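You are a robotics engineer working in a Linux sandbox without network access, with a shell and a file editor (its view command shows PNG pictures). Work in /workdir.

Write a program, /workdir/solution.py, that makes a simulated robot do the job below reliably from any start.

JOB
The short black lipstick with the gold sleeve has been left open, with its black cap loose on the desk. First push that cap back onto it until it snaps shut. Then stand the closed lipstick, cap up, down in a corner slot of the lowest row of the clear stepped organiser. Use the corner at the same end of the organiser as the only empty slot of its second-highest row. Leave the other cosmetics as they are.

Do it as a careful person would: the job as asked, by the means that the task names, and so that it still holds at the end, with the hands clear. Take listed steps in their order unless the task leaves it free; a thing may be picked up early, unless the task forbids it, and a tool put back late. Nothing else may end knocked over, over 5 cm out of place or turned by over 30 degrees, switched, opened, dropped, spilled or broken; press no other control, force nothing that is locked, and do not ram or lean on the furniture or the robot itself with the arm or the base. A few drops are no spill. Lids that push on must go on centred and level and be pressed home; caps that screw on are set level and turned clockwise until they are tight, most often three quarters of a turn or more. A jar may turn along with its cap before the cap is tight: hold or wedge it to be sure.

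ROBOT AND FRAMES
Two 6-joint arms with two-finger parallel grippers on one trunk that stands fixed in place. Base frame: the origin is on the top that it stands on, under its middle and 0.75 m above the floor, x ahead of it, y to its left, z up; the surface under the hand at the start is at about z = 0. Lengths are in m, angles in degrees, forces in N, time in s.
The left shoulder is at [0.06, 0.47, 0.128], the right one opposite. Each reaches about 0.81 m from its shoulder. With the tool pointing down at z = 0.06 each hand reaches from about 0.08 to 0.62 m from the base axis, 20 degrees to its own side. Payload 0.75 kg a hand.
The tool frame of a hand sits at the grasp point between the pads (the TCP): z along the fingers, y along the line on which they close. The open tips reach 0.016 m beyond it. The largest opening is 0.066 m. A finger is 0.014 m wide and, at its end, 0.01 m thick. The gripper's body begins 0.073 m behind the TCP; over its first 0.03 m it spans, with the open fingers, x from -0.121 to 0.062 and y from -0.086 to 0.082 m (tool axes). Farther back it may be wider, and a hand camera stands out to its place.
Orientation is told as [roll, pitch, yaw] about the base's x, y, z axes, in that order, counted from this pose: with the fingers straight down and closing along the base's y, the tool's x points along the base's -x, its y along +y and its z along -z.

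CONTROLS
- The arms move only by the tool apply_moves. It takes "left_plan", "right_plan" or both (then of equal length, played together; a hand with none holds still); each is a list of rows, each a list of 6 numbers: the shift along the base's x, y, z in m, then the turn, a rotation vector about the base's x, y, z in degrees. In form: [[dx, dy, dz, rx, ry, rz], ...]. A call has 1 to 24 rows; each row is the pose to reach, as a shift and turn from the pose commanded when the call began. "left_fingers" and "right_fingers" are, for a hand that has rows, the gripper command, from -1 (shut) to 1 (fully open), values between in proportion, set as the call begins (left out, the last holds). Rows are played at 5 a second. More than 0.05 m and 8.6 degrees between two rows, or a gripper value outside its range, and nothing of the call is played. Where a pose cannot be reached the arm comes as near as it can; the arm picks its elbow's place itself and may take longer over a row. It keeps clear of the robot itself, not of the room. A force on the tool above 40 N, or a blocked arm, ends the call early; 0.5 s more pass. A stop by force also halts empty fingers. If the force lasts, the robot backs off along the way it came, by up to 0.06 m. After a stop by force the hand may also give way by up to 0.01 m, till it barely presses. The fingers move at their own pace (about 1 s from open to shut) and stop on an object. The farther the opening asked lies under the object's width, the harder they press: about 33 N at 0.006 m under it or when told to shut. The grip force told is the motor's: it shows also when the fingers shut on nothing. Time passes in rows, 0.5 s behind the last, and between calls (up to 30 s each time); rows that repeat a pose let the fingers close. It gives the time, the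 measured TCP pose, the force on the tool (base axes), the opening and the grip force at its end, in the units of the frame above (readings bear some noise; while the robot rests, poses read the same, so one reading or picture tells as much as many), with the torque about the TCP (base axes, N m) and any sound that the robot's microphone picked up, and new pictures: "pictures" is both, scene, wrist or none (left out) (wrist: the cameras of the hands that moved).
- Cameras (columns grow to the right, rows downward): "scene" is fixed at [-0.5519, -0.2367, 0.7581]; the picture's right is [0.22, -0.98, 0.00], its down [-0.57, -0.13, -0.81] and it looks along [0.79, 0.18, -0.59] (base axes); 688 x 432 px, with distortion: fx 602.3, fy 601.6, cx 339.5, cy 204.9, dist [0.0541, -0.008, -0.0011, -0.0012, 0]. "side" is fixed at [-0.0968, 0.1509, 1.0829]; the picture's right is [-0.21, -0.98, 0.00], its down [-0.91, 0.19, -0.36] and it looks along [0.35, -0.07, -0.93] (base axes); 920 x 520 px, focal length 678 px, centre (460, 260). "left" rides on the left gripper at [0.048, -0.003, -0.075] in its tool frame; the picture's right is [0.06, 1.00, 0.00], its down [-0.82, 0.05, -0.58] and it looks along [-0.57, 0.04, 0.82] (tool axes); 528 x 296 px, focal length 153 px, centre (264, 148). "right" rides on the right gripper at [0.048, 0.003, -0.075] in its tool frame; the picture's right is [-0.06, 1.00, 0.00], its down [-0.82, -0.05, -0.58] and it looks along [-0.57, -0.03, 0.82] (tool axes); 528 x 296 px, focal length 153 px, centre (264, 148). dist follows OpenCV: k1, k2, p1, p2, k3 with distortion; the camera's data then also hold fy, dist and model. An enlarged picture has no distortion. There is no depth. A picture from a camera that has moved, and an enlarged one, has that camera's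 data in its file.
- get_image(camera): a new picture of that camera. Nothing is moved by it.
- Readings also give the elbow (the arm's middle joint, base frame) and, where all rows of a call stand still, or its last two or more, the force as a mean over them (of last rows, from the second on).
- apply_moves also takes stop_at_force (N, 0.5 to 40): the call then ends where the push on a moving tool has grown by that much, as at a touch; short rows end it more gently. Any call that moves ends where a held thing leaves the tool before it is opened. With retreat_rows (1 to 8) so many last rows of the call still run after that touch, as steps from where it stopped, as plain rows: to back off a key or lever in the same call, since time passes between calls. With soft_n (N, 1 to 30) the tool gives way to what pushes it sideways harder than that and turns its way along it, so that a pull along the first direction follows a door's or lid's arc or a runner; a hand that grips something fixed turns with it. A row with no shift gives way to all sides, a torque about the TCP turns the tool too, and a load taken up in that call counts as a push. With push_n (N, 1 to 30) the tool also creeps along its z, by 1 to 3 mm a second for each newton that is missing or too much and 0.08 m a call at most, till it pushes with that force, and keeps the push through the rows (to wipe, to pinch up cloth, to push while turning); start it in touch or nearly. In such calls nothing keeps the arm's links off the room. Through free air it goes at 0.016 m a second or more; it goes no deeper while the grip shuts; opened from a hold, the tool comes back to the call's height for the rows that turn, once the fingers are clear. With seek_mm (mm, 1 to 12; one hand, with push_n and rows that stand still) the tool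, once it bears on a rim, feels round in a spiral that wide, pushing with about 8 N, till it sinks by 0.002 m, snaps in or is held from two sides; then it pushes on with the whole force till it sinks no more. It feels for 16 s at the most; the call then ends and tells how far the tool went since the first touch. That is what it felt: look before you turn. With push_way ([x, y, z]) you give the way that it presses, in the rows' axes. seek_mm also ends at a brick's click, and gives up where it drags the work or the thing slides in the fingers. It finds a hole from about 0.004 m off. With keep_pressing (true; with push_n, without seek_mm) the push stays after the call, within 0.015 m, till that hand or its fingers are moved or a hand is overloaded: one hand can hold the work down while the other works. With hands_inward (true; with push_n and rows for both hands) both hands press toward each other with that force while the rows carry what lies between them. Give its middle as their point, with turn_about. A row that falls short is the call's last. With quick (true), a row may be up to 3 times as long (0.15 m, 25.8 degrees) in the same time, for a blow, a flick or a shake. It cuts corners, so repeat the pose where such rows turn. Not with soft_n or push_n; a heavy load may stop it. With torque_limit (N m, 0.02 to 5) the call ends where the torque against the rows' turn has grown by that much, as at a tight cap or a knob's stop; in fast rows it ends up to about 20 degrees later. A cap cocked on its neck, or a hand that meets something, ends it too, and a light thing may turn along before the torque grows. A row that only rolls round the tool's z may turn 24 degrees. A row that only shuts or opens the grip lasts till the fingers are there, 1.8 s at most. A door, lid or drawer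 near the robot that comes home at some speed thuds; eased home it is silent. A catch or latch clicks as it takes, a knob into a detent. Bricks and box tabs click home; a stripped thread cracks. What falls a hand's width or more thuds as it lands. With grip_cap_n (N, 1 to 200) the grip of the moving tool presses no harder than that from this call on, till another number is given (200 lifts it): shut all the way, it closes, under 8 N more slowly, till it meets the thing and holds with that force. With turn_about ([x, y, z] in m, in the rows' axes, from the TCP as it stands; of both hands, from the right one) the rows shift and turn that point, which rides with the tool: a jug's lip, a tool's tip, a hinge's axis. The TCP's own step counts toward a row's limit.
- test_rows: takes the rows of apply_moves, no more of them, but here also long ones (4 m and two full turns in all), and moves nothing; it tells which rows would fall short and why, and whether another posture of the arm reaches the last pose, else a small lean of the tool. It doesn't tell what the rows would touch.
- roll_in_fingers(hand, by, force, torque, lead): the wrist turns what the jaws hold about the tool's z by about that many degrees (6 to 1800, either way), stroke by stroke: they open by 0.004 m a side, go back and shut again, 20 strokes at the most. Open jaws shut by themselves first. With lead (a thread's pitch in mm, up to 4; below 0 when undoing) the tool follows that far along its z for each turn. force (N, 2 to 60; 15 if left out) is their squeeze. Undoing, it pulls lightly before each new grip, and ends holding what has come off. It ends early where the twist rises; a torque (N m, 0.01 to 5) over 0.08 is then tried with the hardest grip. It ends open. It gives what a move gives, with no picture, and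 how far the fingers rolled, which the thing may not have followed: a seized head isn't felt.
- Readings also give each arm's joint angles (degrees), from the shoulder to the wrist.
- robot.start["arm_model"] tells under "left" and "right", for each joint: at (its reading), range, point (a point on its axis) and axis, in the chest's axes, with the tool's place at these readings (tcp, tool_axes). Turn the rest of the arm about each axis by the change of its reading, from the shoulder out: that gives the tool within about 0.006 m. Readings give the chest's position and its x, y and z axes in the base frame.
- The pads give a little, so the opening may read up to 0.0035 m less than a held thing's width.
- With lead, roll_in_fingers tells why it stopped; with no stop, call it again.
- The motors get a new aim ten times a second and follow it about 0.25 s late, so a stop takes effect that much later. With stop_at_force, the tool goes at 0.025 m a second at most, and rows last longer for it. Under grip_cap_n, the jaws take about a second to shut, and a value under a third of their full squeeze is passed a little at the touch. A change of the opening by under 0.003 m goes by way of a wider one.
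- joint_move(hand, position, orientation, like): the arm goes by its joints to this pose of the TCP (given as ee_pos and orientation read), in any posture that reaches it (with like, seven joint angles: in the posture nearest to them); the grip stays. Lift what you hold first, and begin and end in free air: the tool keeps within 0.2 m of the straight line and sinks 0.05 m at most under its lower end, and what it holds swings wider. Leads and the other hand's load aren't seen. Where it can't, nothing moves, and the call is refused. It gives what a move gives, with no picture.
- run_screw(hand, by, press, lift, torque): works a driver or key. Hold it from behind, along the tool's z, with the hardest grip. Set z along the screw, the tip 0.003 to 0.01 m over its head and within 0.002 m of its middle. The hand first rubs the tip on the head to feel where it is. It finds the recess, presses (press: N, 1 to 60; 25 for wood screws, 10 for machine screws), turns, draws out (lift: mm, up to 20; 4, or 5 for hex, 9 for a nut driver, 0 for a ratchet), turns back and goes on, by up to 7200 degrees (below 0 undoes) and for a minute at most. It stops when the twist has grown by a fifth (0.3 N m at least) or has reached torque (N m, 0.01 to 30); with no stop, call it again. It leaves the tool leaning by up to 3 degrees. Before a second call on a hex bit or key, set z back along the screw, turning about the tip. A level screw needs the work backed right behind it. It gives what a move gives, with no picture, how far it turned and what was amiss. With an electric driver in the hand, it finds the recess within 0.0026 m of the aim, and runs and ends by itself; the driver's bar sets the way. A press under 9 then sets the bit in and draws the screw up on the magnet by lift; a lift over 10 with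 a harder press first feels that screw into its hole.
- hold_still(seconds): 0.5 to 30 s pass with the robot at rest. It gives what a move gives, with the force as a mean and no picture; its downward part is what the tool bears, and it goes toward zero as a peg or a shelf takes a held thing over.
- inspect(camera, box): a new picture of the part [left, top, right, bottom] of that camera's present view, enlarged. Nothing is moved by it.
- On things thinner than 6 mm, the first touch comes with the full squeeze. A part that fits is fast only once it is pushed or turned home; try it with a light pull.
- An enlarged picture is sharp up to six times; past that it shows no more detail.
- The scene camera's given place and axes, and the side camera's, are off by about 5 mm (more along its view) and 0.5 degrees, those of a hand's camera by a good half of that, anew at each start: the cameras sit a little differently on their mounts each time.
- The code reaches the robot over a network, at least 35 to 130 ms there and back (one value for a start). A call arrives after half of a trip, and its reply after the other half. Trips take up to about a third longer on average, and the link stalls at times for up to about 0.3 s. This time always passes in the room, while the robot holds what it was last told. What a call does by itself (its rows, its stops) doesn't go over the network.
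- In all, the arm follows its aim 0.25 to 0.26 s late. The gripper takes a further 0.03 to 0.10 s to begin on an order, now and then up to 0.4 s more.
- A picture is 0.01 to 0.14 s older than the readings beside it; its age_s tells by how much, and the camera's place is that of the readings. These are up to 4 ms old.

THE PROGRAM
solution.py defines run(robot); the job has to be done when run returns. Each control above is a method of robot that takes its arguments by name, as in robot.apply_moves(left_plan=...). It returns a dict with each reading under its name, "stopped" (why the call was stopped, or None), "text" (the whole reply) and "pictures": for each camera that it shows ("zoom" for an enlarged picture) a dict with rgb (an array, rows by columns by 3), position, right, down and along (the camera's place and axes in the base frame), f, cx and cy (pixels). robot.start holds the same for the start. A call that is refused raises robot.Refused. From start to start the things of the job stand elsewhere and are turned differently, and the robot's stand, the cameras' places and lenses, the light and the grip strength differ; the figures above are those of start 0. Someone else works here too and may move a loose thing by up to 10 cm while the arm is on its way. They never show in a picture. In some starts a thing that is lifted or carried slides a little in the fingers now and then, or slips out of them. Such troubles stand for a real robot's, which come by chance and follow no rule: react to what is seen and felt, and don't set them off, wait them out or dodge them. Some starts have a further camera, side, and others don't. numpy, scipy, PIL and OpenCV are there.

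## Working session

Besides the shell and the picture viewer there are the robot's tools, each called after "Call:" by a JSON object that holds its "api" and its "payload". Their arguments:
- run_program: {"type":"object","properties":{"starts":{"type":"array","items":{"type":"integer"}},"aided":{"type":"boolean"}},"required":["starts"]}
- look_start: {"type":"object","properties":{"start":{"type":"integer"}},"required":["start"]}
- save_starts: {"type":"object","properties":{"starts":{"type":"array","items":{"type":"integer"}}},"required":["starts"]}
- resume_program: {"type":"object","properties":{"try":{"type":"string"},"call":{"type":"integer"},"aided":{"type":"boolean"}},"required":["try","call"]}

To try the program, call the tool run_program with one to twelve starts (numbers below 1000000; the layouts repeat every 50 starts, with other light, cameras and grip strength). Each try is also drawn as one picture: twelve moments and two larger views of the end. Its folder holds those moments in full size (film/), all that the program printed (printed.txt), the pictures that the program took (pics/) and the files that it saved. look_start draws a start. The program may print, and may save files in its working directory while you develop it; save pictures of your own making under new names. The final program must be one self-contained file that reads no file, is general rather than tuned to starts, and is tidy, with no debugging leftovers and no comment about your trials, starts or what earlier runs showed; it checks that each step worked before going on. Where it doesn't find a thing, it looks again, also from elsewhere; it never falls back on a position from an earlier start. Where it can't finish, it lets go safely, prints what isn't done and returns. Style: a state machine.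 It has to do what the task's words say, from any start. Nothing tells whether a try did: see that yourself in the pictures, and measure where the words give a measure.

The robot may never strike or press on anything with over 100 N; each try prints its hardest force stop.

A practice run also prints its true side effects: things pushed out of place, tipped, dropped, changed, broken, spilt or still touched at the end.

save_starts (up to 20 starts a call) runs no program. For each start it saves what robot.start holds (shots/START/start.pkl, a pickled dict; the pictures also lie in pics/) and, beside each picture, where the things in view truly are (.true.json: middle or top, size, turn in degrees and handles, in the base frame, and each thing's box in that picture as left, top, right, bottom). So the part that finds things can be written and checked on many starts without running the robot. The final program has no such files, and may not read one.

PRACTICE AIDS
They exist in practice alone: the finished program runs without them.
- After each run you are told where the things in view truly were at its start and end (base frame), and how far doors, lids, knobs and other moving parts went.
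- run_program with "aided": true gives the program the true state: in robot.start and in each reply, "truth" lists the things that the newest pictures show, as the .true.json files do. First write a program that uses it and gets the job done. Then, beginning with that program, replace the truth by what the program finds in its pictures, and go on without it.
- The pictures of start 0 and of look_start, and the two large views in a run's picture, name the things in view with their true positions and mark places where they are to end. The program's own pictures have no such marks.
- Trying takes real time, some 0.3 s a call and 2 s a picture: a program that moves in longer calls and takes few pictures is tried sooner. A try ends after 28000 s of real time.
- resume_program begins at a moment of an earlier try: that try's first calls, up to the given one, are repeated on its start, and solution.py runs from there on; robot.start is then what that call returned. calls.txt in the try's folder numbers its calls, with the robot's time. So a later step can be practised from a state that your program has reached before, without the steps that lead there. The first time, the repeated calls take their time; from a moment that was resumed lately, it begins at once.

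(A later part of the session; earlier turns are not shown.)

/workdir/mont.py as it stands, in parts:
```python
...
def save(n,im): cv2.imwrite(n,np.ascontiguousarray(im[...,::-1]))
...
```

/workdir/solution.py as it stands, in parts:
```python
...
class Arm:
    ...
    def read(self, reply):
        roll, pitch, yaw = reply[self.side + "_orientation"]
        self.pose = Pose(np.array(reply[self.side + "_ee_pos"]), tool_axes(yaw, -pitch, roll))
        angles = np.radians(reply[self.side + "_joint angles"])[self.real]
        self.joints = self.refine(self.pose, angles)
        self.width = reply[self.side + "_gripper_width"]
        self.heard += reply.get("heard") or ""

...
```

View /workdir/runs/044_start338/film.png

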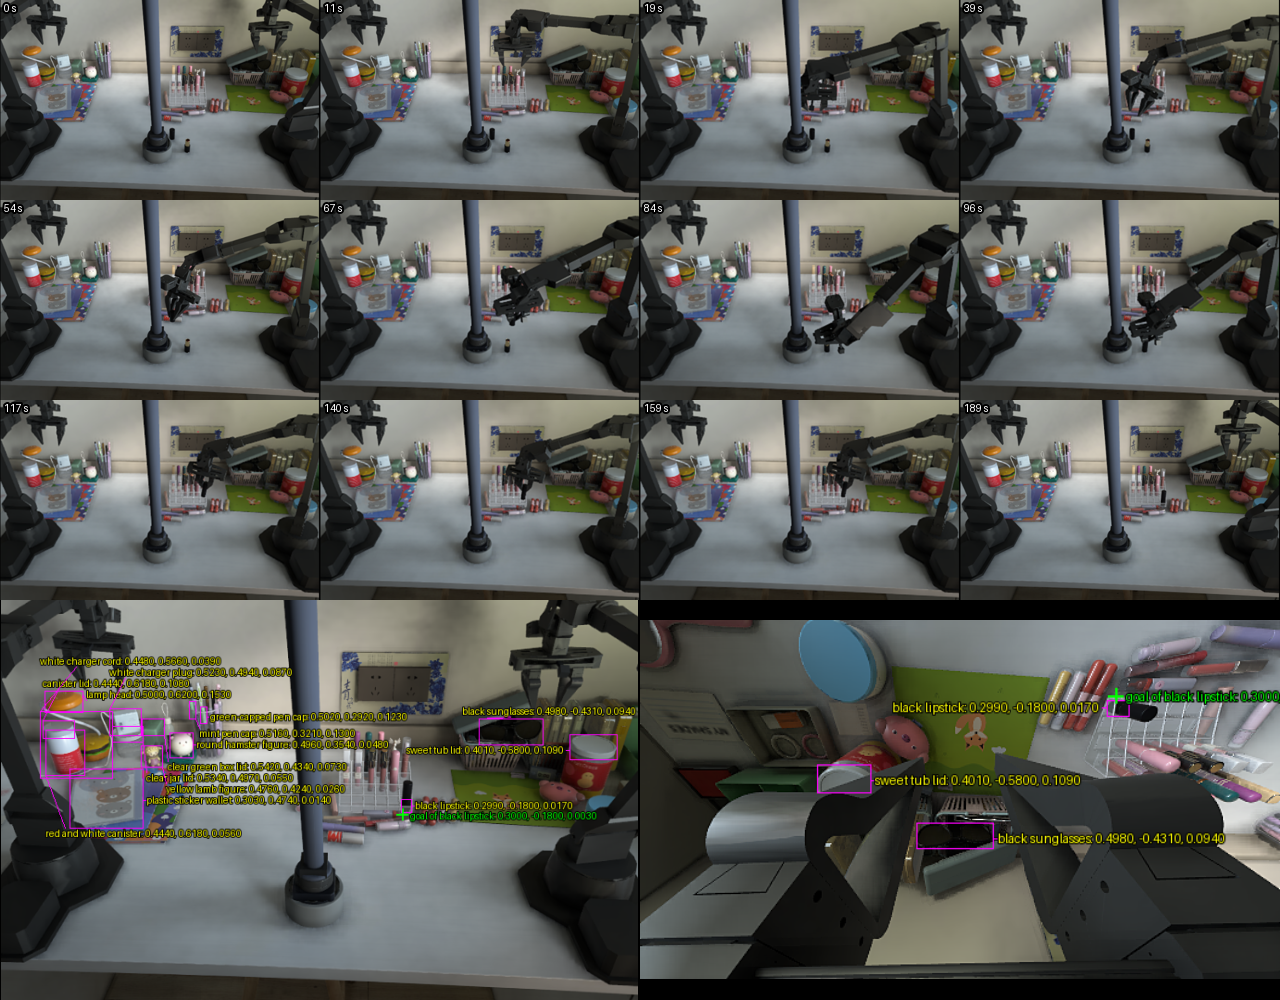

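```bash
cd /workdir && python3 - <<'E'
import glob
from PIL import Image, ImageDraw
ds=sorted(glob.glob('runs/04[45]_start34?'),key=lambda d:d[-3:])
W,H=400,224
M=Image.new('RGB',(W*4,H*3))
for i,d in enumerate(ds):
    p=sorted(glob.glob(d+'/pics/*.png'))[-1]
    im=Image.open(p).convert('RGB').resize((W,H),Image.LANCZOS)
    ImageDraw.Draw(im).text((4,4),d[-3:],fill='yellow')
    M.paste(im,(i%4*W,i//4*H))
M.save('end10.png')
print(len(ds))
E
ls runs/044_start338/pics | grep png | tr '\n' ' '; echo; tail -75 runs/044_start338/calls.txt | cut -c1-60 | tr '\n' '|'; grep -c "snap" runs/04[1-5]_start*/calls.txt | awk -F: '{print $2}' | sort | uniq -c
```

```text
10
000_left.png 000_right.png 000_scene.png 000_side.png 002_scene.png 005_zoom.png 006_scene.png 007_zoom.png 010_scene.png 011_zoom.png 014_zoom.png 065_zoom.png 068_zoom.png 072_zoom.png 077_zoom.png 078_scene.png 079_zoom.png 085_zoom.png 087_zoom.png 089_zoom.png 092_zoom.png 094_zoom.png 096_zoom.png 099_zoom.png 101_zoom.png 103_zoom.png 106_zoom.png 108_zoom.png 110_zoom.png 113_zoom.png 119_zoom.png 123_zoom.png 124_zoom.png 127_zoom.png 128_zoom.png 130_zoom.png 133_zoom.png 135_zoom.png 137_zoom.png 139_zoom.png 142_zoom.png 144_zoom.png 146_zoom.png 148_zoom.png 151_zoom.png 153_zoom.png 155_zoom.png 157_zoom.png 159_zoom.png 165_zoom.png 169_zoom.png 170_zoom.png 172_zoom.png 173_zoom.png 175_zoom.png 178_zoom.png 180_zoom.png 182_zoom.png 184_zoom.png 186_zoom.png 189_zoom.png 191_zoom.png 198_zoom.png 
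101 93.6 s apply_moves|102 96.2 s apply_moves|103 99.2 s apply_moves|104 100.0 s joint_move|105 100.1 s inspect|106 103.2 s apply_moves|107 107.5 s apply_moves|108 107.5 s inspect|109 107.7 s inspect|110 111.2 s apply_moves|111 111.3 s inspect|112 111.5 s inspect|113 115.5 s apply_moves|114 115.6 s inspect|115 117.4 s apply_moves|116 117.5 s inspect|117 119.1 s apply_moves|118 119.2 s inspect|119 120.8 s apply_moves|120 120.9 s inspect|121 123.4 s apply_moves|122 123.5 s inspect|123 125.0 s apply_moves|124 125.1 s inspect|125 126.7 s apply_moves|126 126.8 s inspect|127 128.4 s apply_moves|128 128.5 s inspect|129 130.1 s apply_moves|130 130.2 s inspect|131 131.8 s apply_moves|132 131.9 s inspect|133 133.5 s apply_moves|134 133.6 s inspect|135 135.2 s apply_moves|136 135.3 s inspect|137 136.9 s apply_moves|138 137.0 s inspect|139 138.6 s apply_moves|140 138.6 s inspect|141 140.3 s apply_moves|142 143.5 s apply_moves|143 144.3 s joint_move|144 145.1 s joint_move|145 145.2 s inspect|146 147.5 s apply_moves|147 149.3 s apply_moves|148 149.4 s inspect|149 149.5 s inspect|150 152.0 s apply_moves|151 152.1 s inspect|152 152.2 s inspect|153 156.8 s apply_moves|154 156.9 s inspect|155 158.5 s apply_moves|156 158.6 s inspect|157 160.1 s apply_moves|158 160.2 s inspect|159 161.7 s apply_moves|160 161.8 s inspect|161 164.2 s apply_moves|162 164.3 s inspect|163 166.8 s apply_moves|164 166.8 s inspect|165 169.2 s apply_moves|166 169.3 s inspect|167 171.0 s apply_moves|168 171.1 s inspect|169 173.3 s apply_moves|170 176.4 s apply_moves|171 177.2 s joint_move|172 180.4 s apply_moves|173 182.8 s apply_moves|174 182.9 s inspect|175 188.5 s apply_moves|     50 0
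```

View /workdir/end10.png

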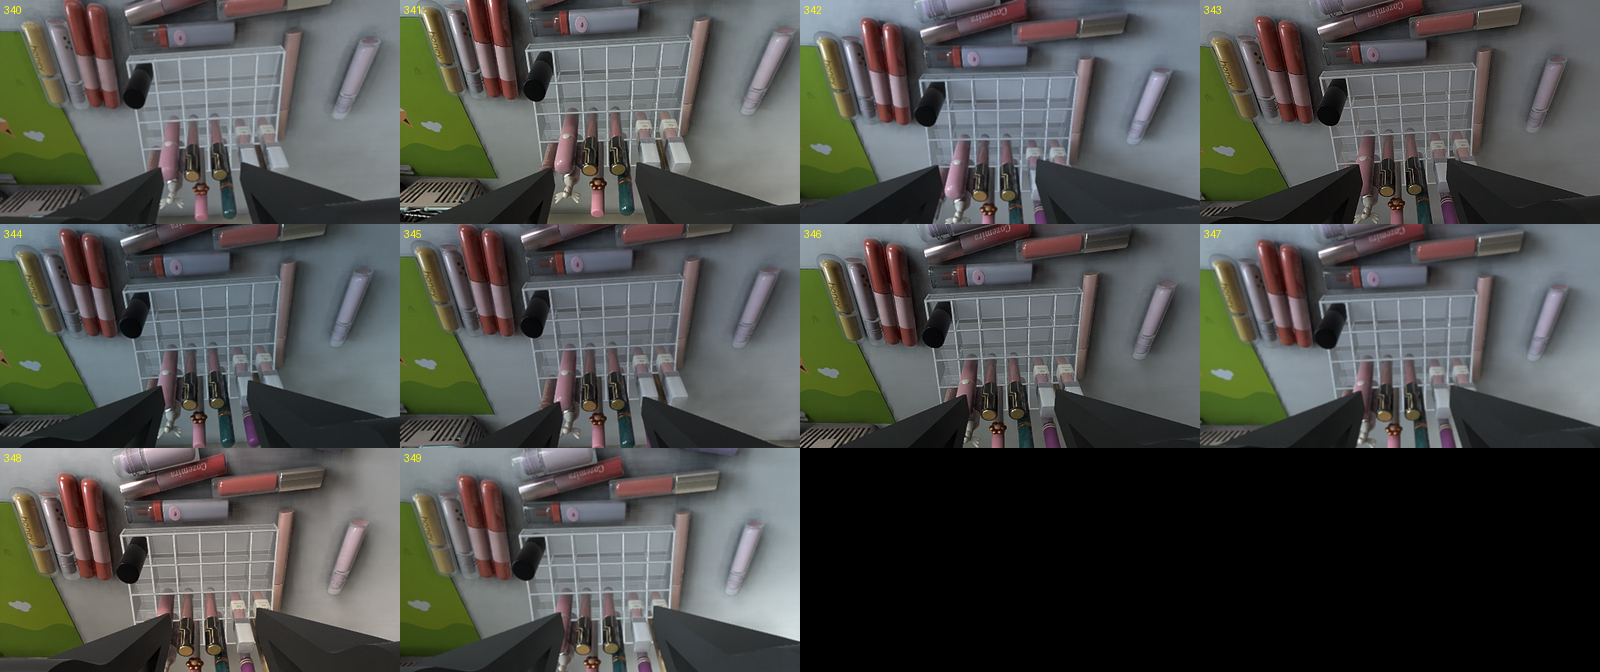

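```bash
cd /workdir && python3 - <<'E'
import glob,re
from PIL import Image, ImageDraw
rows=[]
for d in ['runs/042_start323','runs/044_start340']:
    fs=sorted(glob.glob(d+'/film/*.png'))[2:10]
    rows+=[[(d[-3:]+' '+f.split('_')[-1][:-4],f) for f in fs[k:k+4]] for k in (0,4)]
rows.append([('338 '+n,f'runs/044_start338/pics/{n}_zoom.png') for n in ('130','139','146','155')])
W,H=380,230
M=Image.new('RGB',(W*4,H*len(rows)))
for r,row in enumerate(rows):
    for c,(t,f) in enumerate(row):
        im=Image.open(f).convert('RGB').resize((W,H),Image.LANCZOS)
        ImageDraw.Draw(im).text((4,4),t,fill='yellow')
        M.paste(im,(c*W,r*H))
M.save('slow.png')
# a plain try has 4 joint_move calls; more mean a regrip or a recovery
import collections
c=collections.defaultdict(list)
for d in sorted(glob.glob('runs/04[1-5]_start*')):
    c[open(d+'/calls.txt').read().count('joint_move')].append(d[-3:])
print({k:(v if len(v)<10 else len(v)) for k,v in c.items()})
print(collections.Counter(l.strip() for d in glob.glob('runs/04[1-5]_start*') for l in open(d+'/printed.txt')))
E
cmp solution.py keep5/solution.py && echo unchanged
```

```text
{4: 46, 6: ['303', '323', '338', '340']}
Counter({'Done: the lipstick is capped and stands in the corner slot.': 50, 'lower: the lipstick would not go down into the slot': 1})
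unchanged
```

View /workdir/slow.png

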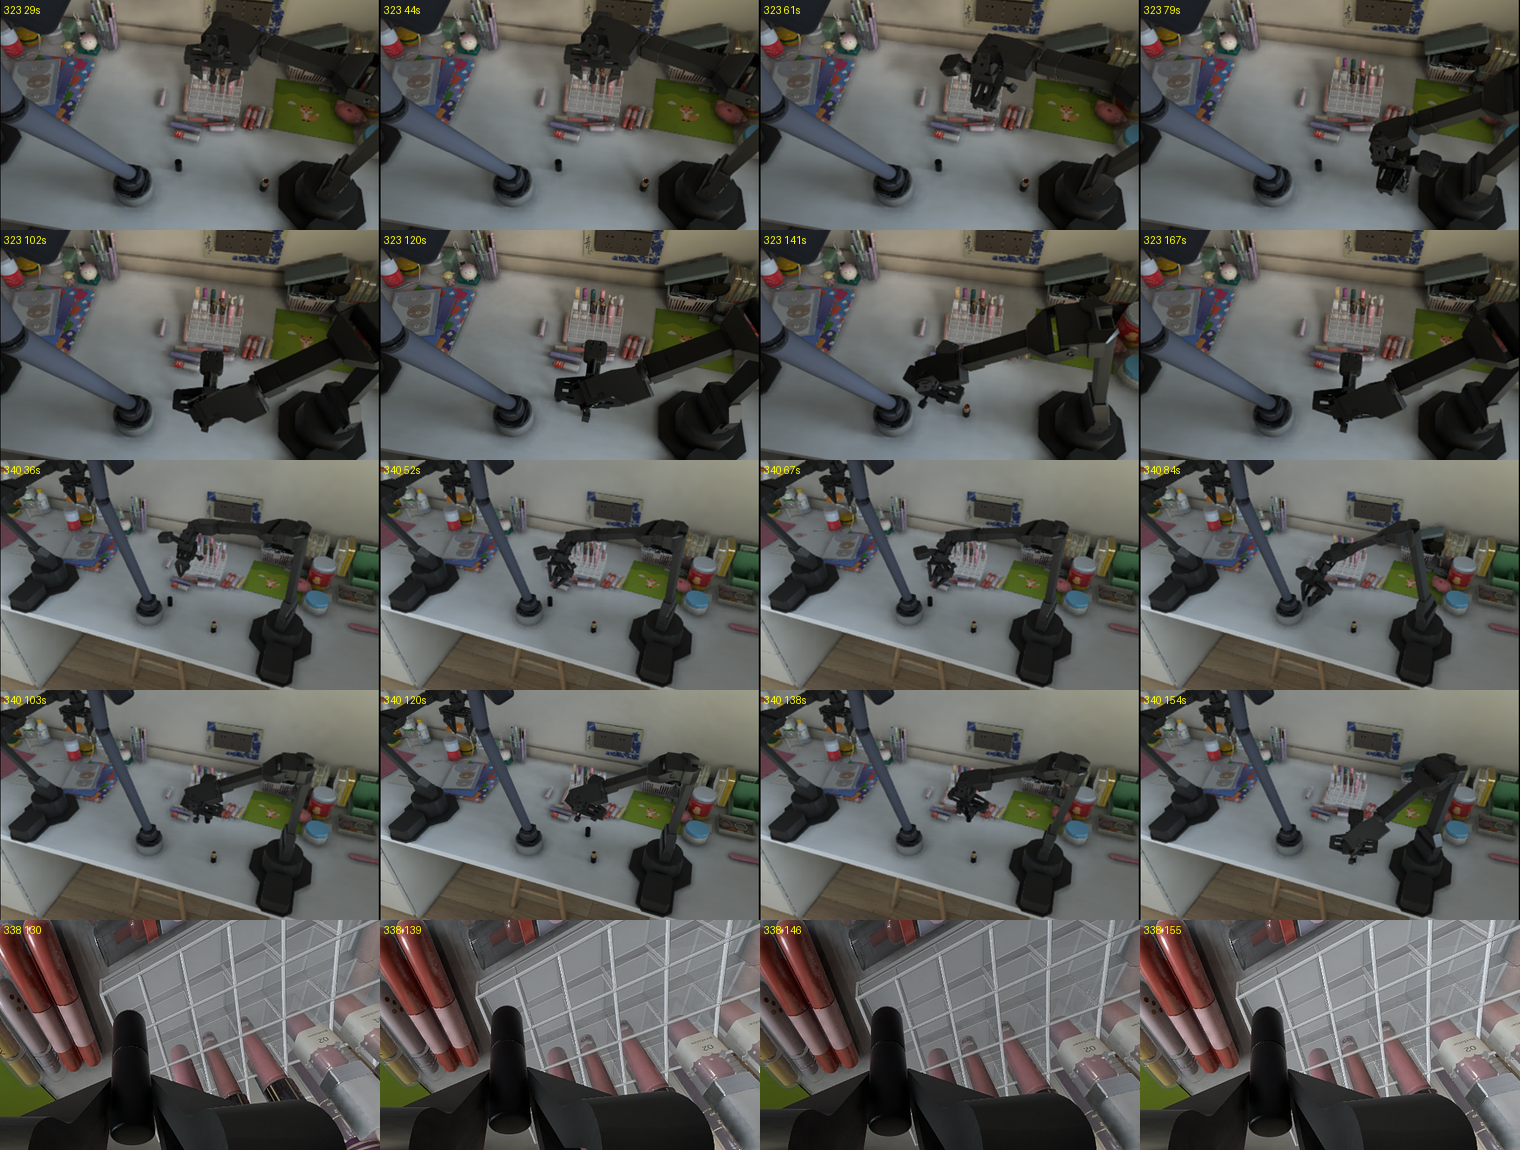

